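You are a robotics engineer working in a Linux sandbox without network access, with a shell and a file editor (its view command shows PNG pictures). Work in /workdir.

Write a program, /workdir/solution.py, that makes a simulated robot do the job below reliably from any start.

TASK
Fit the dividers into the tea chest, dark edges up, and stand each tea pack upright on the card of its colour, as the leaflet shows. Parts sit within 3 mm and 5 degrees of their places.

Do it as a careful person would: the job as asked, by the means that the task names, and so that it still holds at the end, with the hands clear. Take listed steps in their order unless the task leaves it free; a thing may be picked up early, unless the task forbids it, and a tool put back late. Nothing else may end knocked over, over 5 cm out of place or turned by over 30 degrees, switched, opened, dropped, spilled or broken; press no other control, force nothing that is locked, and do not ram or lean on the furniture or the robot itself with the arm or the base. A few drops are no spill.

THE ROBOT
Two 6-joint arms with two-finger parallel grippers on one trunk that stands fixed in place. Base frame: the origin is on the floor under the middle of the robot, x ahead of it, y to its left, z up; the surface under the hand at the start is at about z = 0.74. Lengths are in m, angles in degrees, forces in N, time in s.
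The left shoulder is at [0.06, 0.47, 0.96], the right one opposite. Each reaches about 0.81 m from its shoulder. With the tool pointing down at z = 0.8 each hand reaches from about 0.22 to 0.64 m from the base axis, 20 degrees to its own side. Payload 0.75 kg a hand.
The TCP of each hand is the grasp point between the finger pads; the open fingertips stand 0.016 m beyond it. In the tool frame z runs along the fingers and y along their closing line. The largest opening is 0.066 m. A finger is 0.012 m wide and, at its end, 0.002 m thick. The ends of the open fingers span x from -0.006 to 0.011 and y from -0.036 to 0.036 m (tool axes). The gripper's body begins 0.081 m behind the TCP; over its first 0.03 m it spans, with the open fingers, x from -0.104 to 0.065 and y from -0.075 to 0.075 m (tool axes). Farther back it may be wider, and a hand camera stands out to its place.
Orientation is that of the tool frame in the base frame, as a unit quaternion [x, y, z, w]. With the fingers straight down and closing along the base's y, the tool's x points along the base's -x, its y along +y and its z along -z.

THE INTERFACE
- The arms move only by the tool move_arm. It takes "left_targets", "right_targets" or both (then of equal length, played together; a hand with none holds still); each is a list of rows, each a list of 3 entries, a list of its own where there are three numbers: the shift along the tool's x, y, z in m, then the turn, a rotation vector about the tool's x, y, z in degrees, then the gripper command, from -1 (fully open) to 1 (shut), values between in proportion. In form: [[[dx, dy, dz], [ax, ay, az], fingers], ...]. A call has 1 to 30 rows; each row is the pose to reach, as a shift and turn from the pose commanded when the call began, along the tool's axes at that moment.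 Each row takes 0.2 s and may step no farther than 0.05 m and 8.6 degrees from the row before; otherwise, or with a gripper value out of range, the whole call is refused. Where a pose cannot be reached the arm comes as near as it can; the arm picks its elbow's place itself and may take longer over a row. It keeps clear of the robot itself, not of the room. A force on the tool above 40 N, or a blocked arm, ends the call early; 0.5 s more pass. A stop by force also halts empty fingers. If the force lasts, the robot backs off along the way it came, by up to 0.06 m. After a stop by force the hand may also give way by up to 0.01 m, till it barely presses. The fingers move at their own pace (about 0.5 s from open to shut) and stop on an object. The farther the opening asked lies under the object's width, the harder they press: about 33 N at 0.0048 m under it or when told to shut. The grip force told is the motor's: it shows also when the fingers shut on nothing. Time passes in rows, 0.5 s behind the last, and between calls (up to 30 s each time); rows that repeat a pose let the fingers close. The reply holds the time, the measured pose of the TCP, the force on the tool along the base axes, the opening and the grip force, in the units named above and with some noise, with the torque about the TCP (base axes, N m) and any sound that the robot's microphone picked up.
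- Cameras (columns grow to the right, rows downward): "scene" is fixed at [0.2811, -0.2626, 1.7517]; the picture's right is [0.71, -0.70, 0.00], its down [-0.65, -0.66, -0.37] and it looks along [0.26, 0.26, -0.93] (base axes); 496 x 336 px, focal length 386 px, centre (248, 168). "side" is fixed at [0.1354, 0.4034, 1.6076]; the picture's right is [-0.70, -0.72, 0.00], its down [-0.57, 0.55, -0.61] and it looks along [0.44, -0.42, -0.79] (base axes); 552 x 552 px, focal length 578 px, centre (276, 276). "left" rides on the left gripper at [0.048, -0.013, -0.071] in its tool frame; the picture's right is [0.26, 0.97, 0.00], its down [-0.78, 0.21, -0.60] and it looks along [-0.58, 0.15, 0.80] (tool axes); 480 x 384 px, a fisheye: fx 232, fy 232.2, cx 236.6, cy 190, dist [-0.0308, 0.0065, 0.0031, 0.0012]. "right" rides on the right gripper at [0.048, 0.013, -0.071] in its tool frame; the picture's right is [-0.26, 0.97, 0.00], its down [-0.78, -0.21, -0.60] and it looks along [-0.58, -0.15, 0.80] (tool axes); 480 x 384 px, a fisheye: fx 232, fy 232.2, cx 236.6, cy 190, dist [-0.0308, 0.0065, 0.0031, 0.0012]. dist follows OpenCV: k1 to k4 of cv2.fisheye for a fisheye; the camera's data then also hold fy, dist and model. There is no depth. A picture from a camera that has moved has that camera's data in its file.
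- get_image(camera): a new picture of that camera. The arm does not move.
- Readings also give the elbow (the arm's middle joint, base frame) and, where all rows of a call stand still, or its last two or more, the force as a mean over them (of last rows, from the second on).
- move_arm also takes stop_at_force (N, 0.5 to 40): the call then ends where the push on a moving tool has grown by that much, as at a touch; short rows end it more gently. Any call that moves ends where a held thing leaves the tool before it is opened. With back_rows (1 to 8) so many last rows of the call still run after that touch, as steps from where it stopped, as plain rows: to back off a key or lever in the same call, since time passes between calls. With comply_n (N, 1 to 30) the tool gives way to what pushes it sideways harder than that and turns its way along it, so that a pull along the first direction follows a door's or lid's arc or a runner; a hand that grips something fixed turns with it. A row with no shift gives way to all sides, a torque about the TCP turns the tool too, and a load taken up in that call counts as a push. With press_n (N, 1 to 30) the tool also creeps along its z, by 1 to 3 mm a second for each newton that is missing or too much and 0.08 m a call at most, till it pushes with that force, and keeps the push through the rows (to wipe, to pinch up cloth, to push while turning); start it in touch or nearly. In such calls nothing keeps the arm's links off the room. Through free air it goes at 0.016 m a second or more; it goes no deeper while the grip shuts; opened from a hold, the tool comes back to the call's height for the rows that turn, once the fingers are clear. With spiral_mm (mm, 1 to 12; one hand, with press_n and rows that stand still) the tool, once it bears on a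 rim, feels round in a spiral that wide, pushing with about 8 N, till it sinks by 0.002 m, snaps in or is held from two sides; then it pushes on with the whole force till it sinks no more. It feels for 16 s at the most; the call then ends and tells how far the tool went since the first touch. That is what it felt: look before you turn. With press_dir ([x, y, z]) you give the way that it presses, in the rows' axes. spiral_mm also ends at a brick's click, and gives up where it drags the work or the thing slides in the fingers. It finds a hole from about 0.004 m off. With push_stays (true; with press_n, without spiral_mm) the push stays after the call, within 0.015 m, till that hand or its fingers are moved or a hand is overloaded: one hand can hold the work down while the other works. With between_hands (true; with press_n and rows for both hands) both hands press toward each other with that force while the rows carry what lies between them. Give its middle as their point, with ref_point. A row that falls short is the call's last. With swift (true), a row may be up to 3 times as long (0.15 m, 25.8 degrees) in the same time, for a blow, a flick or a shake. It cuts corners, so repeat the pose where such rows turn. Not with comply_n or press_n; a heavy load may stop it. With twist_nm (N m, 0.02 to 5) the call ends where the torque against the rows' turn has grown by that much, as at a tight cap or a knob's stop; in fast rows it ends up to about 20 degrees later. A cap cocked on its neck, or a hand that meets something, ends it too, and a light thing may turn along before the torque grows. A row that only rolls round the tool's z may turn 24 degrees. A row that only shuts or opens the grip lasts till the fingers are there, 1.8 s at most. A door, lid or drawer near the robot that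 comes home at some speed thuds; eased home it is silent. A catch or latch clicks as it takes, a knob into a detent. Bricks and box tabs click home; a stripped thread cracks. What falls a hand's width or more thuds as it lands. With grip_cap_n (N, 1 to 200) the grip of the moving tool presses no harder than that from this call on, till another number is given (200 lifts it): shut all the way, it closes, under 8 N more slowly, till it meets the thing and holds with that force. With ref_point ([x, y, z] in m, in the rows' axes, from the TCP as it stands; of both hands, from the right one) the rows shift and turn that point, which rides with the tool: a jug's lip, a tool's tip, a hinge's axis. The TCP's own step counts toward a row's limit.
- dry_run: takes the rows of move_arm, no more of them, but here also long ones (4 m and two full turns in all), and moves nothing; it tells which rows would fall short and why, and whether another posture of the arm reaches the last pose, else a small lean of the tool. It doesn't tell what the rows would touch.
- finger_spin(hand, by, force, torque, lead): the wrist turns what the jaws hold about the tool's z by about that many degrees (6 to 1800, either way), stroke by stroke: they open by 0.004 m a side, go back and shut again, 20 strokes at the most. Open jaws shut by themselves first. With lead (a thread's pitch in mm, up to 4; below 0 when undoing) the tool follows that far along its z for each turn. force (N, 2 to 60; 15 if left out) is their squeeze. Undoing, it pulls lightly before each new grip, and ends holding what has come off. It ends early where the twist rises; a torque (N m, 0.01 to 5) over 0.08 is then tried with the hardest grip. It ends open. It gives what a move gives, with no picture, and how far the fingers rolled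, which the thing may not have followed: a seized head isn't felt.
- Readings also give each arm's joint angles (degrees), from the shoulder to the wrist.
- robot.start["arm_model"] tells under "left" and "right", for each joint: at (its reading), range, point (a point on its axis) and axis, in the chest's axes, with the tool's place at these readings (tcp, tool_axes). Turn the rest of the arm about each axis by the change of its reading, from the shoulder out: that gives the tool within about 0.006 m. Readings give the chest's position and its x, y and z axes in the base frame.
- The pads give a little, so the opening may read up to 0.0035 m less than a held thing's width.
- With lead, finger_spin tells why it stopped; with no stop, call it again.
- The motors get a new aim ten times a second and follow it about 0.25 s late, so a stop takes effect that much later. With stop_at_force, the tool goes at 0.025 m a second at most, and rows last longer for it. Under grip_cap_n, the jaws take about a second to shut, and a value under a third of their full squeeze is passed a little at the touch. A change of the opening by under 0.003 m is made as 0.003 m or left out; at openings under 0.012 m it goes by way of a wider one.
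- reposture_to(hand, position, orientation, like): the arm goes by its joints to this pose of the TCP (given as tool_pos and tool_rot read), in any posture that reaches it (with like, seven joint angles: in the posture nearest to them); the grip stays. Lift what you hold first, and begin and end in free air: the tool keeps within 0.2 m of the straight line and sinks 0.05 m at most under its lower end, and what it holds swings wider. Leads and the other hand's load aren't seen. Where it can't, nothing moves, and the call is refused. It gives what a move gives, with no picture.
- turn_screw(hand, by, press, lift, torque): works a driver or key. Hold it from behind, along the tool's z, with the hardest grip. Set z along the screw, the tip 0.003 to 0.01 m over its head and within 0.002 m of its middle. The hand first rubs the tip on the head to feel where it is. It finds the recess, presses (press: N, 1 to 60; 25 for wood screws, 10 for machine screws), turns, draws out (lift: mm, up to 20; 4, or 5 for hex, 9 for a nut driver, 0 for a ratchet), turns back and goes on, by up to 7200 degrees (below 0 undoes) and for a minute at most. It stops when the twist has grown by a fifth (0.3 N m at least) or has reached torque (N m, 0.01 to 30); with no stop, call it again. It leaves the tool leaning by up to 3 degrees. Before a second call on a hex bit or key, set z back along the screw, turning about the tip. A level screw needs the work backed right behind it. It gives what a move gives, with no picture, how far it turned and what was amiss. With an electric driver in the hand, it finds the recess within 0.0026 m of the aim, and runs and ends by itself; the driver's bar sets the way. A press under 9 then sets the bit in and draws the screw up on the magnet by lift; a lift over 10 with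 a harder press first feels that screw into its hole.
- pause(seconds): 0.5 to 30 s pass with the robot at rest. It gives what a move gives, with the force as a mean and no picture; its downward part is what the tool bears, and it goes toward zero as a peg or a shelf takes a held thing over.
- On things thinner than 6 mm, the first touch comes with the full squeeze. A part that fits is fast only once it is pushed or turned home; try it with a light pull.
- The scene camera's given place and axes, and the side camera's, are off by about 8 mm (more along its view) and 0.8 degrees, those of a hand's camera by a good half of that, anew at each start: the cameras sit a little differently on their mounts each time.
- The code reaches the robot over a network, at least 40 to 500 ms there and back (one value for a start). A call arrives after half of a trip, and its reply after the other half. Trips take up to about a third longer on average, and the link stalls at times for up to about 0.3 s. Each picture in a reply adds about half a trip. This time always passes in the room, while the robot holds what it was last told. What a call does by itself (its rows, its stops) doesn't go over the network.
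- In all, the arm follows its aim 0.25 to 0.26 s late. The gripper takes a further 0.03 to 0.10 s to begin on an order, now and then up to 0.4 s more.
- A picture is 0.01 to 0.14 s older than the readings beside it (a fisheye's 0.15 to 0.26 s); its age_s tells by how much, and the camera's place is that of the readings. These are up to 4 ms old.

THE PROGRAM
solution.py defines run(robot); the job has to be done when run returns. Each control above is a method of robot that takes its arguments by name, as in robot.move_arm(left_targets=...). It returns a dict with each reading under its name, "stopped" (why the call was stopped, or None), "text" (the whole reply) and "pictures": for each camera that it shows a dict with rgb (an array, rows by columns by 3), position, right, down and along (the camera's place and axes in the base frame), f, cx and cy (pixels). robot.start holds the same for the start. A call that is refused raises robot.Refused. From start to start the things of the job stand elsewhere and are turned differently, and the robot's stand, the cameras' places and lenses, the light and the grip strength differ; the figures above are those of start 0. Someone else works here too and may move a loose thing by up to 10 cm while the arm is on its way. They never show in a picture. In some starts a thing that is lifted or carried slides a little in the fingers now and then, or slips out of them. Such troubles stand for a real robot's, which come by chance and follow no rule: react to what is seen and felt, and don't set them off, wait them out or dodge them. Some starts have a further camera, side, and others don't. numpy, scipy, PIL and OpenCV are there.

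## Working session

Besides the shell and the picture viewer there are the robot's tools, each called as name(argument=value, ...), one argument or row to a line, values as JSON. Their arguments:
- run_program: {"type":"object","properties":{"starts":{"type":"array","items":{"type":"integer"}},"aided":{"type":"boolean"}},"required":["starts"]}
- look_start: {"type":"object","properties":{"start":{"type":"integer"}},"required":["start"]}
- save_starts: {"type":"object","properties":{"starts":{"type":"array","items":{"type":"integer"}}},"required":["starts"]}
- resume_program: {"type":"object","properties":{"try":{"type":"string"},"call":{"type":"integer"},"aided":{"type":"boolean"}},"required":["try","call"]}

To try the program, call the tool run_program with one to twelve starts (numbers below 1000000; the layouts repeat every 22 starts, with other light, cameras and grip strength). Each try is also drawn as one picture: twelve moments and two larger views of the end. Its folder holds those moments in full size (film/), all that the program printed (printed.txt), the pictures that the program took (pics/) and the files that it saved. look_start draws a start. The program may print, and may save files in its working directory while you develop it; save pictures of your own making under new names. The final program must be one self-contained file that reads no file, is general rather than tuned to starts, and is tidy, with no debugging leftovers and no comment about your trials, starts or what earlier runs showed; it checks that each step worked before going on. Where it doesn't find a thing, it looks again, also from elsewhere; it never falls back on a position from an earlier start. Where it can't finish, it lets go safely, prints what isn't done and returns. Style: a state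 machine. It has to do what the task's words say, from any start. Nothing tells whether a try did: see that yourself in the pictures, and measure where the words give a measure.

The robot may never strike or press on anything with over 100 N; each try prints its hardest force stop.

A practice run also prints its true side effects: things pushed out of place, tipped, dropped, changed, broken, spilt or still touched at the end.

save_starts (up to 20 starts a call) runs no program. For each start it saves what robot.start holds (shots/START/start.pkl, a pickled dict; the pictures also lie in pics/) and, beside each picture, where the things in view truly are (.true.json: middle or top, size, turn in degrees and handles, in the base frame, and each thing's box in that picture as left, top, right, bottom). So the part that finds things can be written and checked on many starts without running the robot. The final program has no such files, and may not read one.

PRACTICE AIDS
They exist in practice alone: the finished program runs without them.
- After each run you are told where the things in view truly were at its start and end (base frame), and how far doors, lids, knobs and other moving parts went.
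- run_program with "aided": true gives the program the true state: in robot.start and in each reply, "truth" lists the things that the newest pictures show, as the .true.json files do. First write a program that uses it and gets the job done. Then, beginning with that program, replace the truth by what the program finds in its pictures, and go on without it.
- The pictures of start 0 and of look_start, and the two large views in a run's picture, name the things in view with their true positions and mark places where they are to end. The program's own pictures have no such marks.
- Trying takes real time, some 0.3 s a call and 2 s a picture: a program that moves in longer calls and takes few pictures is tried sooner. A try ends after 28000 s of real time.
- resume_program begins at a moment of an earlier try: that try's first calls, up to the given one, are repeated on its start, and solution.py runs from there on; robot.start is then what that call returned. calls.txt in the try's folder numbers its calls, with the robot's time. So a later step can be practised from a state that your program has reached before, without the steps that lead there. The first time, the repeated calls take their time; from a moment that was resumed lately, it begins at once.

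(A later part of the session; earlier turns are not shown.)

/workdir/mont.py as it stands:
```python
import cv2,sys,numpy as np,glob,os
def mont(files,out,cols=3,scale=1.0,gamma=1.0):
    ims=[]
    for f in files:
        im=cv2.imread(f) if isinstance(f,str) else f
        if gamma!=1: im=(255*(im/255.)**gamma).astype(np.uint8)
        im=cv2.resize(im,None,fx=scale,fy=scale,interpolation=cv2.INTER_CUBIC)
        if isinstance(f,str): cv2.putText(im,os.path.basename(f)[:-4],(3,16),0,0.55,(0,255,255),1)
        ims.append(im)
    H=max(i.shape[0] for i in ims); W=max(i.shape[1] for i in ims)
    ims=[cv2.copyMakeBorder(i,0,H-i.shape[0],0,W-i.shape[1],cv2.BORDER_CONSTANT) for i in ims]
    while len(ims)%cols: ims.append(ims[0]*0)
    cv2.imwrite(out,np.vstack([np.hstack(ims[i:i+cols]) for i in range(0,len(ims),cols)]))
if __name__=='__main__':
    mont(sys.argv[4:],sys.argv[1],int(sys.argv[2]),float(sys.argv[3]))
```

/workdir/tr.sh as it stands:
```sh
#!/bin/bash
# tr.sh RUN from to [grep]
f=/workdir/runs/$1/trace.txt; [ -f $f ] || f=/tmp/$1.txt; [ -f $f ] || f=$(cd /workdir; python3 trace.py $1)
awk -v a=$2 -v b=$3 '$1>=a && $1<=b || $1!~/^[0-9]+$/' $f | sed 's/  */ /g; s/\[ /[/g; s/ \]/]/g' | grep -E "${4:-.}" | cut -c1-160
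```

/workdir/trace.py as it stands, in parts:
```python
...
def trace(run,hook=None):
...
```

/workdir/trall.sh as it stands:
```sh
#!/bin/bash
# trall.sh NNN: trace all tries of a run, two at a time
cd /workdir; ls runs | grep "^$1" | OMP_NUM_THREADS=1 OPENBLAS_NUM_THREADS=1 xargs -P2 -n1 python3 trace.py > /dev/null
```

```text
truly, at the end (base frame, m): long divider middle [0.521, -0.011, 0.774], turned 94.0 degrees; short divider middle [0.517, 0.037, 0.774], turned -176.0 degrees; short divider middle [0.524, -0.059, 0.774], turned -176.0 degrees; short divider middle [0.521, -0.012, 0.774], turned -176.0 degrees; black tea pack middle [0.555, 0.062, 0.792], turned -86.0 degrees; blue tea pack middle [0.558, 0.015, 0.792], turned -86.0 degrees; green tea pack middle [0.562, -0.033, 0.792], turned -86.0 degrees; yellow tea pack middle [0.564, -0.081, 0.792], turned -86.0 degrees; red tea pack middle [0.476, 0.056, 0.792], turned -86.0 degrees; orange tea pack middle [0.481, 0.009, 0.792], turned -86.0 degrees; purple tea pack middle [0.483, -0.039, 0.792], turned -86.0 degrees; white tea pack middle [0.488, -0.086, 0.792], turned -86.0 degrees; cocoa drink box middle [0.228, -0.8, 0.757], turned 2.0 degrees; raisin box middle [0.353, -0.801, 0.75], turned -2.0 degrees; cheese pack middle [0.468, -0.801, 0.75], turned 1.0 degrees; breakfast tray middle [0.476, 0.764, 0.749], turned -90.0 degrees
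long divider [0.5 0.2 0.3]
short divider [ 0.7 -0.4 -0.4]
short divider [ 0.7 -0.3 -0.2]
short divider [ 0.8  0.4 -0.5]
black pack [ 0.1 -1.1 -0.1]
blue pack [ 0.7 -0.9 -0.2]
green pack [ 1.7 -0.8 -0.3]
green pack [ 1.2 -0.5 -0.1]
yellow pack [-0.4 -1.  -0.1]
red pack [-0.1 -1.  -0.1]
orange pack [ 0.3 -1.1 -0.1]
purple pack [-0.9 -0.6 -0.2]
white pack [ 0.9 -0.6 -0. ]
inspect black [-0.5 -0.9 -0.1]
inspect blue [-0.  -0.4 -0.2]
inspect red [ 0.2 -1.  -0.2]
inspect: the orange pack is not in its place in the chest
seek_part: the orange pack was not found
seek_part: the orange pack was not found
seek_part: the orange pack was not found
seek_part: the orange pack was not found

start 14: the program ran to its end; ended at 713 s after 477 calls; force stops 0; side effects: none; picture: runs/020_start14/film.png
truly, at the start (base frame, m): long divider middle [0.607, 0.258, 0.773], turned -81.0 degrees; short divider middle [0.429, 0.23, 0.773], turned -81.0 degrees; short divider middle [0.489, 0.239, 0.773], turned -81.0 degrees; short divider middle [0.548, 0.249, 0.773], turned -81.0 degrees; black tea pack middle [0.645, -0.454, 0.785], turned -80.0 degrees; blue tea pack middle [0.52, -0.307, 0.785], turned -84.0 degrees; green tea pack middle [0.734, -0.357, 0.785], turned -84.0 degrees; yellow tea pack middle [0.545, -0.469, 0.785], turned -81.0 degrees; red tea pack middle [0.621, -0.292, 0.785], turned -83.0 degrees; orange tea pack middle [0.722, -0.276, 0.785], turned -82.0 degrees; purple tea pack middle [0.532, -0.388, 0.785], turned -79.0 degrees; white tea pack middle [0.639, -0.388, 0.785], turned 93.0 degrees; cocoa drink box middle [0.367, -0.919, 0.757], turned 11.0 degrees; raisin box middle [0.491, -0.9, 0.75], turned 7.0 degrees; divider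 holder middle [0.518, 0.244, 0.753], turned -81.0 degrees; divider tray middle [0.538, 0.247, 0.746], turned -81.0 degrees
truly, at the end (base frame, m): long divider middle [0.546, -0.064, 0.774], turned -101.0 degrees; short divider middle [0.555, -0.016, 0.774], turned -11.0 degrees; short divider middle [0.537, -0.111, 0.774], turned -10.0 degrees; short divider middle [0.546, -0.064, 0.774], turned -11.0 degrees; black tea pack middle [0.597, -0.002, 0.792], turned -101.0 degrees; blue tea pack middle [0.588, -0.047, 0.792], turned -101.0 degrees; green tea pack middle [0.58, -0.094, 0.792], turned -101.0 degrees; yellow tea pack middle [0.569, -0.141, 0.792], turned -101.0 degrees; red tea pack middle [0.52, 0.014, 0.792], turned -100.0 degrees; orange tea pack middle [0.512, -0.033, 0.792], turned -100.0 degrees; purple tea pack middle [0.502, -0.082, 0.792], turned -100.0 degrees; white tea pack middle [0.493, -0.126, 0.792], turned 78.0 degrees; breakfast tray middle [0.374, 0.665, 0.749], turned -81.0 degrees; cocoa drink box middle [0.367, -0.919, 0.757], turned 11.0 degrees
long divider [0.4 0.1 0.6]
short divider [ 0.4 -0.5 -0.5]
short divider [ 0.6 -0.6 -0.7]
short divider [-0.1  0.4 -0.7]
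black pack [ 0.3 -1.2 -0.2]
blue pack [-0.8  0.2 -0.1]
green pack [-0.1  0.4 -0. ]
yellow pack [-1.2 -0.4 -0.1]
red pack [-0.3 -0.2 -0.1]
orange pack [-1.2  0.4  0. ]
purple pack [-1.6 -1.3 -0.1]
purple pack [-0.2 -1.5  0.1]
white pack [-0.5  0.3  0.1]
inspect black [-0.6 -0.9 -0.3]
inspect blue [-1.3  0.2 -0.2]
inspect red [-0.3 -0.1 -0.2]
inspect: the orange pack is not in its place in the chest
inspect black [-0.3 -1.  -0.2]
inspect blue [-1.4  0.1 -0.2]
inspect red [-0.3  0.  -0.2]
inspect orange [-1.2  0.7  0.7]
orange pack [-0.  -0.1  0.1]
inspect black [-0.3 -0.8 -0.2]
inspect blue [-1.3  0.1 -0.2]
inspect red [-0.2  0.1 -0.1]
inspect orange [0.  0.1 0. ]
inspect green [-0.5 -1.2 -0. ]
inspect yellow [-1.9 -0.9  0.1]
yellow pack [-2.1 -0.3 -0.3]
yellow pack [-0.1 -0.1 -0.3]
inspect black [-0.8 -0.7 -0.2]
inspect blue [-1.6  0.2 -0.2]
inspect red [-0.2  0.2 -0.2]
inspect: the orange pack is not in its place in the chest
inspect black [-0.3 -0.9 -0.1]
inspect blue [-1.5  0.1 -0.1]
inspect red [-0.1  0.1 -0.3]
inspect orange [1.2 0.4 0.5]
inspect green [-0.8 -0.9 -0. ]
inspect yellow [-1.8 -0.5 -0.4]
inspect purple [-0.4 -2.1 -0. ]
inspect white [ 0.5  0.1 -0.4]

start 15: the program ran to its end; ended at 647 s after 436 calls; force stops 0; side effects: none; picture: runs/020_start15/film.png
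truly, at the start (base frame, m): long divider middle [0.63, 0.308, 0.773], turned -91.0 degrees; short divider middle [0.45, 0.31, 0.773], turned -91.0 degrees; short divider middle [0.51, 0.309, 0.773], turned -91.0 degrees; short divider middle [0.57, 0.308, 0.773], turned -91.0 degrees; black tea pack middle [0.53, -0.398, 0.785], turned -92.0 degrees; blue tea pack middle [0.437, -0.229, 0.785], turned -96.0 degrees; green tea pack middle [0.636, -0.322, 0.785], turned -96.0 degrees; yellow tea pack middle [0.428, -0.393, 0.785], turned -93.0 degrees; red tea pack middle [0.539, -0.235, 0.785], turned -95.0 degrees; orange tea pack middle [0.64, -0.24, 0.785], turned -94.0 degrees; purple tea pack middle [0.432, -0.311, 0.785], turned -91.0 degrees; white tea pack middle [0.541, -0.325, 0.785], turned 96.0 degrees; tea chest middle [0.505, -0.019, 0.77], turned -93.0 degrees; tea tray middle [0.534, -0.316, 0.746], turned -93.0 degrees
truly, at the end (base frame, m): long divider middle [0.504, -0.014, 0.774], turned 90.0 degrees; short divider middle [0.504, 0.034, 0.774], turned -180.0 degrees; short divider middle [0.504, -0.061, 0.774], turned -180.0 degrees; short divider middle [0.505, -0.014, 0.774], turned -180.0 degrees; black tea pack middle [0.542, 0.057, 0.792], turned -90.0 degrees; blue tea pack middle [0.542, 0.011, 0.792], turned -90.0 degrees; green tea pack middle [0.544, -0.038, 0.792], turned -90.0 degrees; yellow tea pack middle [0.541, -0.087, 0.792], turned -91.0 degrees; red tea pack middle [0.464, 0.058, 0.792], turned -90.0 degrees; orange tea pack middle [0.464, 0.01, 0.792], turned -90.0 degrees; purple tea pack middle [0.465, -0.038, 0.792], turned -90.0 degrees; white tea pack middle [0.464, -0.085, 0.792], turned 89.0 degrees; cocoa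 drink box middle [0.163, -0.797, 0.757], turned -1.0 degrees; raisin box middle [0.288, -0.804, 0.75], turned -5.0 degrees; cheese pack middle [0.402, -0.81, 0.75], turned -2.0 degrees; breakfast tray middle [0.491, 0.752, 0.749], turned -93.0 degrees
long divider [ 0.7 -0.1  0.3]
short divider [ 0.7 -0.5 -0.3]
short divider [-0.1  0.2 -0.5]
short divider [ 0.7 -0.8 -0.5]
black pack [-0.7 -1.1 -0. ]
blue pack [-0.5  0.2 -0.2]
green pack [ 0.8 -0.5 -0.1]
yellow pack [-1.1 -1.1  0. ]
red pack [-1.  -0.5 -0.1]
orange pack [-1.5  0.1 -0.1]
purple pack [-0.2 -0.4 -0.2]
white pack [-0.5  0.8 -0. ]
inspect black [-1.4 -0.9 -0.1]
inspect blue [-1.5  0.5 -0.2]
inspect red [-0.7  0.2 -0.3]
inspect orange [-1.8  0.2 -0.1]
inspect green [ 0.2 -0.6 -0.1]
inspect: the yellow pack is not in its place in the chest
seek_part: the yellow pack was not found
seek_part: the yellow pack was not found
seek_part: the yellow pack was not found
seek_part: the yellow pack was not found

start 16: the program ran to its end; ended at 705 s after 512 calls; force stops 0; side effects: none; picture: runs/020_start16/film.png
truly, at the start (base frame, m): long divider middle [0.615, 0.227, 0.773], turned -91.0 degrees; short divider middle [0.435, 0.229, 0.773], turned -91.0 degrees; short divider middle [0.495, 0.228, 0.773], turned -91.0 degrees; short divider middle [0.555, 0.228, 0.773], turned -91.0 degrees; black tea pack middle [0.539, -0.444, 0.785], turned -90.0 degrees; blue tea pack middle [0.438, -0.279, 0.785], turned -94.0 degrees; green tea pack middle [0.642, -0.363, 0.785], turned -94.0 degrees; yellow tea pack middle [0.437, -0.443, 0.785], turned -91.0 degrees; red tea pack middle [0.54, -0.28, 0.785], turned -93.0 degrees; orange tea pack middle [0.642, -0.281, 0.785], turned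 -92.0 degrees; purple tea pack middle [0.438, -0.361, 0.785], turned -89.0 degrees; white tea pack middle [0.548, -0.346, 0.785], turned -102.0 degrees; tea chest middle [0.497, -0.067, 0.77], turned -91.0 degrees; divider holder middle [0.525, 0.228, 0.753], turned -91.0 degrees; divider tray middle [0.545, 0.228, 0.746], turned -91.0 degrees; tea tray middle [0.54, -0.362, 0.746], turned -91.0 degrees
truly, at the end (base frame, m): long divider middle [0.494, -0.065, 0.774], turned -107.0 degrees; short divider middle [0.508, -0.019, 0.774], turned 163.0 degrees; short divider middle [0.48, -0.111, 0.774], turned 163.0 degrees; short divider middle [0.494, -0.065, 0.774], turned 163.0 degrees; black tea pack middle [0.552, -0.007, 0.792], turned -107.0 degrees; blue tea pack middle [0.539, -0.053, 0.792], turned -107.0 degrees; green tea pack middle [0.524, -0.1, 0.792], turned -107.0 degrees; yellow tea pack middle [0.508, -0.147, 0.792], turned -107.0 degrees; red tea pack middle [0.477, 0.013, 0.792], turned -107.0 degrees; orange tea pack middle [0.464, -0.029, 0.792], turned -105.0 degrees; purple tea pack middle [0.449, -0.077, 0.792], turned -107.0 degrees; white tea pack middle [0.434, -0.123, 0.792], turned -107.0 degrees; cocoa drink box middle [0.19, -0.859, 0.757], turned 1.0 degrees; raisin box middle [0.315, -0.86, 0.75], turned -3.0 degrees; cheese pack middle [0.43, -0.861, 0.75], turned 0.0 degrees
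long divider [ 0.4 -0.   0.3]
short divider [ 0.4  0.  -0.4]
short divider [ 0.6 -0.2 -0.3]
short divider [ 0.5 -0.6 -0.5]
black pack [ 0.3  0.5 -0.1]
blue pack [-0.2 -0.6 -0. ]
green pack [ 0.1  0.5 -0.1]
yellow pack [-0.1 -0.5  0.1]
red pack [-0.1 -0.4  0. ]
orange pack [-0.   1.4 -0. ]
purple pack [-1.2  1.4 -0.1]
purple pack [-0.6 -0.6 -0.1]
white pack [-0.6 -0.8  0. ]
inspect black [-0.4  0.6 -0.2]
inspect blue [-1.3 -0.4 -0.1]
inspect red [ 0.  -1.1 -0.2]
inspect orange [ 0.3  2.1 -0.1]
inspect: the green pack is not in its place in the chest
inspect black [ 0.1  0.5 -0.4]
inspect blue [-1.2 -0.3 -0.2]
inspect red [-0.  -1.2 -0. ]
inspect orange [ 0.2  1.8 -0.1]
inspect: the green pack is not in its place in the chest
inspect black [ 0.4  0.4 -0.5]
inspect blue [-1.1 -0.4 -0.3]
inspect red [ 0.  -1.3  0.1]
inspect orange [ 0.2  1.7 -0.1]
inspect: the green pack is not in its place in the chest
inspect black [ 0.7  0.3 -0.6]
inspect blue [-1.1 -0.5 -0.3]
inspect red [ 0.1 -1.5  0.2]
inspect orange [ 0.2  1.6 -0. ]
inspect green [ 9.3 -0.3  0.9]
green pack [ 0.8 -2.2  0.1]
green pack [ 2.  -1.9 -0. ]
green pack [ 0.4 -2.  -0.1]
inspect black [ 0.4  0.5 -0.7]
inspect blue [-0.9  1.1 -0.4]
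inspect red [-0.1 -1.6  0.2]
inspect orange [-0.   1.7 -0.1]
inspect green [-0.1 -2.  -0.1]
inspect yellow [-1.  -1.3  0.1]
inspect purple [-0.2 -0.5  0. ]
inspect white [-0.2 -0.9  0.1]

start 17: the program ran to its end; ended at 840 s after 543 calls; force stops 0; side effects: none; picture: runs/020_start17/film.png
truly, at the start (base frame, m): long divider middle [0.698, 0.231, 0.773], turned -106.0 degrees; short divider middle [0.525, 0.281, 0.773], turned -106.0 degrees; short divider middle [0.583, 0.264, 0.773], turned -106.0 degrees; short divider middle [0.641, 0.248, 0.773], turned -106.0 degrees; black tea pack middle [0.46, -0.368, 0.785], turned -107.0 degrees; blue tea pack middle [0.413, -0.181, 0.785], turned -111.0 degrees; green tea pack middle [0.582, -0.322, 0.785], turned -111.0 degrees; yellow tea pack middle [0.363, -0.337, 0.785], turned -108.0 degrees; red tea pack middle [0.51, -0.212, 0.785], turned -110.0 degrees; orange tea pack middle [0.607, -0.244, 0.785], turned -109.0 degrees; purple tea pack middle [0.388, -0.259, 0.785], turned -106.0 degrees; white tea pack middle [0.479, -0.301, 0.785], turned 71.0 degrees; tea chest middle [0.527, 0.003, 0.77], turned -105.0 degrees; tea tray middle [0.485, -0.29, 0.746], turned -108.0 degrees; divider holder middle [0.612, 0.256, 0.753], turned -106.0 degrees
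truly, at the end (base frame, m): long divider middle [0.523, 0.005, 0.774], turned 92.0 degrees; short divider middle [0.521, 0.054, 0.774], turned -178.0 degrees; short divider middle [0.526, -0.043, 0.774], turned -178.0 degrees; short divider middle [0.523, 0.005, 0.774], turned -178.0 degrees; black tea pack middle [0.559, 0.079, 0.792], turned -88.0 degrees; blue tea pack middle [0.561, 0.03, 0.792], turned -88.0 degrees; green tea pack middle [0.563, -0.019, 0.792], turned -89.0 degrees; yellow tea pack middle [0.565, -0.066, 0.792], turned -87.0 degrees; red tea pack middle [0.482, 0.075, 0.792], turned -88.0 degrees; orange tea pack middle [0.483, 0.027, 0.792], turned -87.0 degrees; purple tea pack middle [0.484, -0.02, 0.792], turned -87.0 degrees; white tea pack middle [0.487, -0.069, 0.792], turned 92.0 degrees; raisin box middle [0.154, -0.721, 0.75], turned -17.0 degrees; cheese pack middle [0.265, -0.75, 0.75], turned -14.0 degrees; cocoa drink box middle [0.033, -0.689, 0.757], turned -13.0 degrees
long divider [ 0.5 -0.3  0.5]
short divider [ 0.4 -0.3 -0.5]
short divider [ 0.8  0.2 -0.7]
short divider [ 0.6 -0.7 -0.6]
black pack [-0.5  0.1 -0.1]
blue pack [-0.7 -1.9 -0.1]
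blue pack [-0.2 -0.3 -0.2]
green pack [-1.   0.2 -0.1]
yellow pack [-0.7 -0.8 -0.2]
red pack [ 0.1 -0.5  0. ]
orange pack [-0.9 -0.2  0.1]
purple pack [-1.5 -0.   0. ]
white pack [ 0.1 -0.4  0.3]
inspect black [-1.1  0.6  0. ]
inspect blue [-1.2 -0.  -0.1]
inspect red [ 0.6 -0.7  0.1]
inspect orange [-0.8 -0.1  0.3]
inspect: the green pack is not in its place in the chest
inspect black [-1.   0.6  0.2]
inspect blue [-1.2 -0.1 -0. ]
inspect red [ 0.6 -0.7  0.1]
inspect orange [-0.9 -0.3  0.4]
inspect green [-1.5  3.5 -0.1]
green pack [-0.7 -1.5 -0. ]
inspect black [-1.1  0.6  0.2]
inspect blue [-1.4 -0.1  0. ]
inspect red [ 0.6 -0.6  0.1]
inspect orange [-1.  -0.4  0.4]
inspect green [-1.2 -0.6 -0. ]
inspect yellow [-1.  -0.5  0.1]
inspect purple [-1.5 -0.1  0.1]
inspect: the white pack is not in its place in the chest
inspect black [-1.   0.4  0.3]
inspect blue [-1.4 -0.2  0. ]
inspect red [ 0.7 -0.8  0.1]
inspect orange [-1.  -0.6  0.5]
inspect green [-0.8 -0.8 -0. ]
inspect: the yellow pack is not in its place in the chest
inspect black [-1.1  1.   0.3]
inspect blue [-1.4 -0.1  0. ]
inspect red [ 0.7 -0.3  0.2]
inspect orange [-1.  -0.5  0.5]
inspect green [-0.9 -0.6 -0. ]
inspect yellow [-4.7 -0.4  0.6]
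yellow pack [ 0.2 -0.6 -0.1]
inspect black [-1.5  0.5  0.3]
inspect blue [-1.5 -0.2  0. ]
inspect red [ 0.7 -0.1  0.2]
inspect orange [-1.  -0.6  0.6]
inspect green [-0.7  0.1  0. ]
inspect: the yellow pack is not in its place in the chest
inspect black [-1.3  0.5  0.3]
inspect blue [-1.4 -0.2  0.1]
inspect red [ 0.6 -0.1  0.2]
inspect orange [-1.1 -0.6  0.6]
inspect green [-0.8 -0.1  0. ]
inspect yellow [0.3 1.6 0.8]
inspect purple [-0.6  1.3  0. ]
inspect: the white pack is not in its place in the chest
inspect black [-1.5  0.6  0.3]
inspect blue [-1.5 -0.1  0.1]
inspect red [ 0.5 -0.1  0.2]
inspect orange [-1.1 -0.6  0.6]
inspect green [-0.5 -0.2  0. ]
inspect yellow [0.  1.5 0.9]
inspect purple [-0.5  1.2  0.4]
inspect white [1.1 0.5 1.3]

start 18: the program ran to its end; ended at 571 s after 389 calls; force stops 0; side effects: none; picture: runs/020_start18/film.png
truly, at the start (base frame, m): long divider middle [0.609, 0.248, 0.773], turned -89.0 degrees; short divider middle [0.429, 0.243, 0.773], turned -89.0 degrees; short divider middle [0.489, 0.245, 0.773], turned -89.0 degrees; short divider middle [0.549, 0.247, 0.773], turned -89.0 degrees; black tea pack middle [0.552, -0.451, 0.785], turned -89.0 degrees; blue tea pack middle [0.449, -0.288, 0.785], turned -93.0 degrees; green tea pack middle [0.654, -0.369, 0.785], turned -93.0 degrees; yellow tea pack middle [0.45, -0.452, 0.785], turned -90.0 degrees; red tea pack middle [0.551, -0.287, 0.785], turned -92.0 degrees; orange tea pack middle [0.653, -0.287, 0.785], turned -91.0 degrees; purple tea pack middle [0.45, -0.37, 0.785], turned -88.0 degrees; white tea pack middle [0.552, -0.369, 0.785], turned -87.0 degrees; tea chest middle [0.505, -0.074, 0.77], turned -90.0 degrees; divider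 holder middle [0.519, 0.246, 0.753], turned -89.0 degrees; tea tray middle [0.552, -0.369, 0.746], turned -90.0 degrees; divider tray middle [0.539, 0.246, 0.746], turned -89.0 degrees
truly, at the end (base frame, m): long divider middle [0.501, -0.087, 0.774], turned -108.0 degrees; short divider middle [0.515, -0.042, 0.774], turned -18.0 degrees; short divider middle [0.486, -0.133, 0.774], turned -18.0 degrees; short divider middle [0.501, -0.087, 0.774], turned -18.0 degrees; black tea pack middle [0.559, -0.031, 0.792], turned -108.0 degrees; blue tea pack middle [0.545, -0.077, 0.792], turned -108.0 degrees; green tea pack middle [0.53, -0.122, 0.792], turned -108.0 degrees; yellow tea pack middle [0.515, -0.168, 0.792], turned -108.0 degrees; red tea pack middle [0.486, -0.008, 0.792], turned -108.0 degrees; orange tea pack middle [0.471, -0.052, 0.792], turned -109.0 degrees; purple tea pack middle [0.456, -0.098, 0.792], turned -108.0 degrees; white tea pack middle [0.441, -0.145, 0.792], turned -108.0 degrees; cocoa drink box middle [0.209, -0.871, 0.757], turned 2.0 degrees; breakfast tray middle [0.446, 0.695, 0.749], turned -90.0 degrees; raisin box middle [0.334, -0.87, 0.75], turned -2.0 degrees
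long divider [0.4 0.8 0.4]
short divider [ 0.  -0.4 -0.4]
short divider [ 0.5 -0.6 -0.6]
short divider [ 0.5 -0.8 -0.6]
black pack [-0.7 -0.4  0.1]
blue pack [ 0.2 -0.2 -0. ]
green pack [-0.2 -0.3 -0.1]
yellow pack [ 0.  -0.1  0.1]
red pack [ 0.1 -0.2  0. ]
orange pack [-1.   0.3  0.1]
purple pack [-0.7 -0.3 -0.1]
white pack [ 0.4 -0.5  0.1]
inspect black [-1.3 -0.8 -0. ]
inspect blue [-0.7 -0.1 -0.1]
inspect red [ 0.3 -0.8  0.1]
inspect orange [-0.9  0.2  0.2]
inspect green [-0.6 -0.5  0. ]
inspect yellow [-0.4  0.1  0.1]
inspect purple [-0.3 -0.2  0.1]
inspect white [ 0.5 -0.6  0.2]

start 19: the program ran to its end; ended at 631 s after 416 calls; force stops 0; side effects: none; picture: runs/020_start19/film.png
truly, at the start (base frame, m): long divider middle [0.66, 0.284, 0.773], turned -97.0 degrees; short divider middle [0.481, 0.306, 0.773], turned -97.0 degrees; short divider middle [0.541, 0.299, 0.773], turned -97.0 degrees; short divider middle [0.6, 0.291, 0.773], turned -97.0 degrees; black tea pack middle [0.537, -0.412, 0.785], turned -94.0 degrees; blue tea pack middle [0.45, -0.24, 0.785], turned -98.0 degrees; green tea pack middle [0.646, -0.339, 0.785], turned -98.0 degrees; yellow tea pack middle [0.436, -0.403, 0.785], turned -95.0 degrees; red tea pack middle [0.551, -0.248, 0.785], turned -97.0 degrees; orange tea pack middle [0.653, -0.257, 0.785], turned -96.0 degrees; purple tea pack middle [0.443, -0.321, 0.785], turned -93.0 degrees; white tea pack middle [0.544, -0.33, 0.785], turned -92.0 degrees; tea chest middle [0.524, -0.032, 0.77], turned -95.0 degrees; divider holder middle [0.571, 0.295, 0.753], turned -97.0 degrees; tea tray middle [0.544, -0.33, 0.746], turned -95.0 degrees; divider tray middle [0.591, 0.293, 0.746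], turned -97.0 degrees
truly, at the end (base frame, m): long divider middle [0.527, -0.023, 0.774], turned 88.0 degrees; short divider middle [0.529, 0.024, 0.774], turned 178.0 degrees; short divider middle [0.525, -0.072, 0.774], turned 178.0 degrees; short divider middle [0.527, -0.023, 0.774], turned 178.0 degrees; black tea pack middle [0.568, 0.046, 0.792], turned -92.0 degrees; blue tea pack middle [0.567, -0.001, 0.792], turned -92.0 degrees; green tea pack middle [0.565, -0.049, 0.792], turned -93.0 degrees; yellow tea pack middle [0.561, -0.097, 0.792], turned -93.0 degrees; red tea pack middle [0.49, 0.051, 0.792], turned -92.0 degrees; orange tea pack middle [0.491, 0.003, 0.792], turned -92.0 degrees; purple tea pack middle [0.486, -0.045, 0.792], turned -92.0 degrees; white tea pack middle [0.485, -0.094, 0.792], turned -92.0 degrees; cocoa drink box middle [0.158, -0.799, 0.757], turned -3.0 degrees; raisin box middle [0.283, -0.81, 0.75], turned -7.0 degrees; cheese pack middle [0.397, -0.819, 0.75], turned -4.0 degrees; breakfast tray middle [0.535, 0.74, 0.749], turned -95.0 degrees
long divider [ 0.7 -0.  -0. ]
short divider [ 0.5 -0.5 -0.5]
short divider [ 0.8 -0.6 -0.4]
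short divider [ 0.7 -0.5 -0.4]
black pack [-0.5 -1.3 -0.1]
blue pack [ 0.  -0.9 -0.1]
green pack [ 0.1 -0.6 -0.1]
yellow pack [-0.9 -0.5 -0.1]
red pack [-0.3  0.8 -0.1]
orange pack [1.6 0.9 0.1]
purple pack [-0.4 -0.4 -0.1]
white pack [ 0.6 -0.5 -0. ]
inspect black [-1.6 -0.3 -0.1]
inspect blue [-0.7  0.2 -0. ]
inspect red [-0.2  0.6 -0.1]
inspect orange [1.3 0.7 0.3]
inspect green [-0.6  0.7 -0.1]
inspect yellow [-1.1 -0.3  0.1]
inspect purple [-0.5  1.  -0.2]
inspect white [ 0.4 -0.5  0.1]

start 20: the program ran to its end; ended at 800 s after 575 calls; force stops 0; side effects: none; picture: runs/020_start20/film.png
truly, at the start (base frame, m): long divider middle [0.654, 0.265, 0.773], turned -94.0 degrees; short divider middle [0.474, 0.279, 0.773], turned -94.0 degrees; short divider middle [0.534, 0.274, 0.773], turned -94.0 degrees; short divider middle [0.594, 0.27, 0.773], turned -94.0 degrees; black tea pack middle [0.515, -0.41, 0.785], turned -95.0 degrees; blue tea pack middle [0.432, -0.236, 0.785], turned -99.0 degrees; green tea pack middle [0.626, -0.34, 0.785], turned -99.0 degrees; yellow tea pack middle [0.414, -0.399, 0.785], turned -96.0 degrees; red tea pack middle [0.533, -0.247, 0.785], turned -98.0 degrees; orange tea pack middle [0.635, -0.259, 0.785], turned -97.0 degrees; purple tea pack middle [0.423, -0.317, 0.785], turned -94.0 degrees; white tea pack middle [0.524, -0.329, 0.785], turned -93.0 degrees; tea chest middle [0.513, -0.031, 0.77], turned -96.0 degrees; tea tray middle [0.524, -0.329, 0.746], turned -96.0 degrees
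truly, at the end (base frame, m): long divider middle [0.513, -0.027, 0.774], turned 87.0 degrees; short divider middle [0.515, 0.021, 0.774], turned 177.0 degrees; short divider middle [0.51, -0.075, 0.774], turned 177.0 degrees; short divider middle [0.513, -0.027, 0.774], turned 177.0 degrees; black tea pack middle [0.554, 0.043, 0.792], turned -93.0 degrees; blue tea pack middle [0.551, -0.005, 0.792], turned -93.0 degrees; green tea pack middle [0.55, -0.053, 0.792], turned -93.0 degrees; yellow tea pack middle [0.546, -0.101, 0.792], turned -92.0 degrees; red tea pack middle [0.477, 0.047, 0.792], turned -93.0 degrees; orange tea pack middle [0.476, -0.001, 0.792], turned -92.0 degrees; purple tea pack middle [0.47, -0.05, 0.792], turned -93.0 degrees; white tea pack middle [0.469, -0.096, 0.792], turned -92.0 degrees; raisin box middle [0.249, -0.801, 0.75], turned -8.0 degrees; cocoa drink box middle [0.125, -0.787, 0.757], turned -4.0 degrees; cheese pack middle [0.364, -0.814, 0.75], turned -5.0 degrees; breakfast tray middle [0.545, 0.741, 0.749], turned -96.0 degrees
long divider [0.6 0.2 0.5]
short divider [ 0.8 -0.5 -0.5]
short divider [ 1.2 -0.5 -0.9]
short divider [ 0.7 -0.3 -0.5]
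black pack [-1. -0.  0.]
blue pack [-1.1 -0.5 -0.2]
green pack [-0.5  0.2 -0.3]
yellow pack [-0.8  0.1 -0.2]
red pack [ 0.1 -0.9  0.1]
orange pack [ 1.1 -0.   0.1]
purple pack [-1.5 -0.7  0. ]
white pack [0.  0.2 0.2]
inspect black [-1.7  0.5  0. ]
inspect blue [-2.  -0.1 -0.2]
inspect red [0.1 0.6 0. ]
inspect orange [1.  0.1 0.2]
inspect: the green pack is not in its place in the chest
inspect black [-1.5  0.4  0. ]
inspect blue [-2.  -0.3 -0.1]
inspect red [ 0.1  0.6 -0.1]
inspect orange [0.6 0.1 0.2]
inspect: the green pack is not in its place in the chest
inspect black [-1.4  0.3  0.1]
inspect blue [-1.9 -0.3  0. ]
inspect red [ 0.3  0.8 -0.1]
inspect orange [0.3 0.1 0.3]
inspect: the green pack is not in its place in the chest
inspect black [-1.3  0.4  0.1]
inspect blue [-2.  -0.4  0.1]
inspect red [ 0.4  0.5 -0.1]
inspect orange [ 0.3 -0.1  0.3]
inspect green [-1.2  4.8  0.4]
green pack [ 0.3 -2.  -0.1]
green pack [-0.3 -0.1  0.2]
inspect black [-1.2  0.4  0.2]
inspect blue [-1.6 -0.1  0.2]
inspect red [ 0.3  0.8 -0.1]
inspect orange [ 0.2 -0.2  0.4]
inspect green [-0.8  0.6  0.2]
inspect: the yellow pack is not in its place in the chest
inspect black [-1.2  0.4  0.2]
inspect blue [-1.7 -0.   0.2]
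inspect red [ 0.4  0.6 -0.2]
inspect orange [ 0.2 -0.1  0.4]
inspect green [-1.  -0.2  0.1]
inspect: the yellow pack is not in its place in the chest
inspect black [-1.4  0.4  0.1]
inspect blue [-1.9  0.   0.2]
inspect red [ 0.6  0.5 -0.2]
inspect orange [ 0.7 -0.3  0.4]
inspect: the green pack is not in its place in the chest

start 21: the program ran to its end; ended at 731 s after 507 calls; force stops 0; side effects: none; picture: runs/020_start21/film.png
truly, at the start (base frame, m): long divider middle [0.688, 0.26, 0.773], turned -99.0 degrees; short divider middle [0.51, 0.288, 0.773], turned -99.0 degrees; short divider middle [0.57, 0.279, 0.773], turned -99.0 degrees; short divider middle [0.629, 0.269, 0.773], turned -99.0 degrees; black tea pack middle [0.51, -0.36, 0.785], turned -99.0 degrees; blue tea pack middle [0.439, -0.18, 0.785], turned -103.0 degrees; green tea pack middle [0.625, -0.298, 0.785], turned -103.0 degrees; yellow tea pack middle [0.409, -0.342, 0.785], turned -100.0 degrees; red tea pack middle [0.539, -0.199, 0.785], turned -102.0 degrees; orange tea pack middle [0.639, -0.217, 0.785], turned -101.0 degrees; purple tea pack middle [0.424, -0.261, 0.785], turned -98.0 degrees; white tea pack middle [0.536, -0.267, 0.785], turned -85.0 degrees; tea chest middle [0.533, 0.019, 0.77], turned -100.0 degrees; tea tray middle [0.524, -0.279, 0.746], turned -100.0 degrees; breakfast tray middle [0.618, 0.786, 0.749], turned -100.0 degrees
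truly, at the end (base frame, m): long divider middle [0.529, 0.022, 0.774], turned 97.0 degrees; short divider middle [0.524, 0.069, 0.774], turned -173.0 degrees; short divider middle [0.535, -0.026, 0.774], turned -174.0 degrees; short divider middle [0.529, 0.022, 0.774], turned -173.0 degrees; black tea pack middle [0.559, 0.099, 0.792], turned -84.0 degrees; blue tea pack middle [0.566, 0.051, 0.792], turned -80.0 degrees; green tea pack middle [0.571, 0.003, 0.792], turned -83.0 degrees; yellow tea pack middle [0.577, -0.044, 0.792], turned -85.0 degrees; red tea pack middle [0.482, 0.091, 0.792], turned -82.0 degrees; orange tea pack middle [0.489, 0.042, 0.792], turned -83.0 degrees; purple tea pack middle [0.492, -0.006, 0.792], turned -84.0 degrees; white tea pack middle [0.498, -0.054, 0.792], turned -83.0 degrees; raisin box middle [0.218, -0.732, 0.75], turned -12.0 degrees; cocoa drink box middle [0.095, -0.709, 0.757], turned -8.0 degrees; cheese pack middle [0.331, -0.752, 0.75], turned -9.0 degrees
long divider [ 0.8 -0.2  0.3]
pick_part: the left arm stopped: stopped in row 6 (left hand): the held thing left the tool; the commanded pose is now the measured one
short divider [ 0.8 -0.5 -0.7]
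short divider [ 0.7 -0.4 -0.6]
short divider [ 0.8 -0.4 -0.5]
black pack [-1.7  0.2  0.1]
fit_part: the blue pack is not to be seen in the hand
blue pack [1.  1.3 0. ]
green pack [ 0.5 -0.3 -0.2]
yellow pack [ 1.8  0.1 -0.2]
red pack [-0.1  0.9  0.1]
orange pack [1.3 0.  0.1]
purple pack [-0.8 -0.3 -0.1]
white pack [-0.  -0.1  0.2]
inspect black [-2.4  1.4  0.1]
black pack [-1.   1.  -0.2]
inspect black [-1.5  1.1 -0.1]
inspect blue [-0.2  0.8  0. ]
inspect red [0.4 1.7 0.2]
inspect orange [1.7 0.8 0.2]
inspect green [ 0.2  0.8 -0. ]
inspect yellow [ 1.8  0.7 -0. ]
inspect purple [-0.3  0.7  0.2]
inspect: the white pack is not in its place in the chest
inspect black [-1.8  1.2 -0.1]
inspect blue [-0.4  1.   0. ]
inspect red [0.6 1.7 0.1]
inspect orange [1.6 0.8 0.3]
inspect green [-0.1  0.6  0.1]
inspect yellow [1.7 0.5 0.1]
inspect purple [-0.5  0.7  0.3]
inspect white [1.2 0.7 1.1]
```

```bash
cd /workdir && ./trall.sh 020; python3 cmp.py $(ls runs | grep ^020) | sed 's/  */ /g; s/\[ /[/g'; for r in 020_start13 020_start15 020_start17 020_start21; do grep -m1 -B1 -E "PRINT (inspect:|fit_part)" runs/$r/trace.txt; done; grep -c SLID runs/020*/trace.txt | tr '\n' ' '
```

```text
020_start10 bla[-0.3 0.5] blu[-0.7 0.6] gre[-1.6 0.2] yel[-1.9 0.4] red[-0.5 1. ] ora[0.1 -0. ] pur[-1.6 1.7] whi[-1.1 0.2]
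020_start11 bla[-0.8 0.3] blu[0.7 -0.2] gre[-0.2 -0.8] yel[-1.5 0.1] red[-0.6 -0.2] ora[-0.4 0.5] pur[-0.2 0.7] whi[-1.2 0.2]
020_start12 bla[-1.4 0.2] blu[0.7 0.2] gre[0.8 0.2] yel[-0.1 -0.8] red[0.6 -1.2] ora[-0.3 -1.2] pur[-1.2 -0.6] whi[0.9 0.3]
020_start13 bla[0.3 -0.9] blu[0.3 -0.5] gre[0.8 -0.6] yel[-0.7 -0.6] red[-0.9 -1.3] ora[0.6 -1. ] pur[-0.9 -1. ] whi[1.1 -0.6]
020_start14 bla[-0. -1.9] blu[-1. 0.1] gre[0.1 0.3] yel[-1.7 0.2] red[-0.3 -0.4] ora[0.3 0.2] pur[-0.4 -1.8] whi[-1.5 0.8]
020_start15 bla[-0.6 -1.5] blu[-0.8 0.5] gre[0.9 -0.6] yel[-1.9 -1.5] red[-1.1 0.1] ora[-1.4 -0.4] pur[-0.2 -0.5] whi[-0.9 1. ]
020_start16 bla[-0.1 0.4] blu[-0. 1.] gre[-0.3 -0.7] yel[-1. -2.] red[-0.4 -1.8] ora[0.1 1.7] pur[-0.5 -0.5] whi[-0.9 -1.2]
020_start17 bla[-0.8 0.4] blu[-0.9 -0.1] gre[-0.6 -1.2] yel[-0.1 -0.8] red[0.1 -0.7] ora[-1. -0.2] pur[-1.6 0.2] whi[-0.2 -0.9]
020_start18 bla[-0.4 -0.7] blu[0.1 -0.8] gre[-0.5 -0.5] yel[-0.9 -0.2] red[0.3 -0.9] ora[-0.5 0.4] pur[-0.9 0.2] whi[-0.2 -1. ]
020_start19 bla[-0.5 -1.5] blu[0. -0.5] gre[0. -0.5] yel[-1.5 -0.6] red[-0.5 0. ] ora[2. 0.5] pur[-0.5 -0. ] whi[-0. -0.6]
020_start20 bla[-0.1 0.1] blu[-1. -0.4] gre[0.1 -0.5] yel[-1.3 -0.5] red[0.3 0. ] ora[1.4 -0. ] pur[-1.5 -1.1] whi[0. 0.3]
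020_start21 bla[-0.1 0.7] blu[0.9 0.4] gre[0.5 0.2] yel[1.6 0.4] red[0.6 1.4] ora[2.1 0. ] pur[-0.9 0.1] whi[0.2 -0.2]
vision-truth, truth: mean [0.1 -0.1 -0.3 -0.2] sd [0.4 0.6 0.8 0.8]
 401       fit orange pack q=0.50 n=140 d= [ 0.5  0.3 -0. ] [-0.07  0.11  0.23]
 401 PRINT inspect: the orange pack is not in its place in the chest
 388       fit yellow pack q=0.45 n=149 d= [-0.7  0.4  0. ] [-0.03 -0.03 -0.65]
 388 PRINT inspect: the yellow pack is not in its place in the chest
 423       fit green pack q=0.48 n=71 d= [-0.6  0.7 -0. ] [ 0.11 -0.02 -0.  ]
 423 PRINT inspect: the green pack is not in its place in the chest
 269       fit blue pack q=0.28 n=92 d= [1.3 0.1 4.4] [ 0.16 -0.58 -0.36]
 269 PRINT fit_part: the blue pack is not to be seen in the hand
runs/020_start10/trace.txt:3 runs/020_start11/trace.txt:0 runs/020_start12/trace.txt:5 runs/020_start13/trace.txt:0 runs/020_start14/trace.txt:0 runs/020_start15/trace.txt:0 runs/020_start16/trace.txt:1 runs/020_start17/trace.txt:0 runs/020_start18/trace.txt:1 runs/020_start19/trace.txt:0 runs/020_start20/trace.txt:0 runs/020_start21/trace.txt:1 
```

```bash
cd /workdir && ./tr.sh 020_start21 255 300 "fit blue|SEEN|SLID|PRINT|STATE"; python3 - <<'E'
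import cv2,glob
from mont import mont
import re
L=[l for l in open('runs/020_start21/trace.txt') if 'PRINT blue pack' in l]; i=int(L[0].split()[0])
mont([cv2.imread(f) for f in ['/tmp/tr/020_start13/0401.jpg','/tmp/tr/020_start15/0388.jpg','/tmp/tr/020_start21/0269.jpg',f'/tmp/tr/020_start21/{i:04d}.jpg']],'v/m.png',2,0.75)
E
```

```text
 255 fit blue pack q=0.86 n=153 d= [-0.2 -0.8 -0.8] [0.11 -0.2 -0.42]
 257 fit blue pack q=0.77 n=147 d= [0.1 -0.3 -0.7] [0.17 -0.21 -0.21]
 259 STATE fit_part blue pack t=399
 261 fit blue pack q=0.53 n=129 d= [-0.3 0.1 -0.4] [0.14 0.23 -0.13]
 261 fit blue pack q=0.53 n=129 d= [-0.3 0.1 4.6] [0.17 0.26 -0.16]
 261 SEEN [-9.1 -10.2 93.1] [-0.41 0.53 0.26]
 265 fit blue pack q=0.48 n=127 d= [0.1 0.2 -0.1] [0.18 0.09 -0.24]
 265 fit blue pack q=0.45 n=127 d= [0. 0.2 4.9] [0.23 0.12 -0.28]
 265 SEEN [0.3 -0.6 52.7] [-0.21 0.27 0.04]
 267 fit blue pack q=0.48 n=111 d= [0.3 -0. -0.1] [0.02 -0.16 -0.22]
 267 fit blue pack q=0.48 n=108 d= [0.4 -0.1 4.8] [-0.02 -0.23 -0.3]
 267 SEEN [-0.1 -1.1 33.7] [-0.79 0.03 0.14]
 269 fit blue pack q=0.27 n=97 d= [0.3 0.1 -0.1] [0.13 -0.07 -0.17]
 269 fit blue pack q=0.28 n=92 d= [1.3 0.1 4.4] [0.16 -0.58 -0.36]
 269 PRINT fit_part: the blue pack is not to be seen in the hand
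 269 STATE back_off blue pack t=411
 271 STATE fit_part blue pack t=415
 273 fit blue pack q=0.53 n=129 d= [1.2 0.9 -0.3] [0.88 -1.12 -0.28]
 273 fit blue pack q=0.55 n=129 d= [1.2 1.1 4.7] [1.11 -1.18 -0.22]
 273 SEEN [-5.5 -10.1 89.] [0.39 -0.87 -0.37]
 276 fit blue pack q=0.65 n=129 d= [-0.1 1. 0.] [0.92 0.09 -0.35]
 276 fit blue pack q=0.64 n=129 d= [-0.3 1.1 5.1] [1.13 0.16 -0.3]
 276 SEEN [0.3 0.6 55.5] [0.01 0.18 0.02]
 282 fit blue pack q=0.54 n=129 d= [0.3 0.5 -0.1] [0.55 -0.12 -0.29]
 282 fit blue pack q=0.58 n=129 d= [0.3 0.6 4.9] [0.71 -0.11 -0.3]
 282 SEEN [1.4 0.4 37.6] [-0.42 -0.36 0.06]
 284 fit blue pack q=0.37 n=102 d= [0. 0.2 -0.] [0.38 -0. -0.18]
 284 fit blue pack q=0.38 n=97 d= [-0.2 0.6 5.1] [0.72 0.19 -0.21]
 284 SEEN [0.6 0.8 14.3] [-0.03 -0.13 0.17]
 290 STATE check_part blue pack t=436
 292 fit blue pack q=0.82 n=116 d= [1. 1.3 0.] [-0.06 0.09 0.32]
 292 PRINT blue pack [1. 1.3 0.]
 292 STATE fit_packs blue pack t=438
 292 STATE pick_part green pack t=438
 300 STATE fit_part green pack t=451
```

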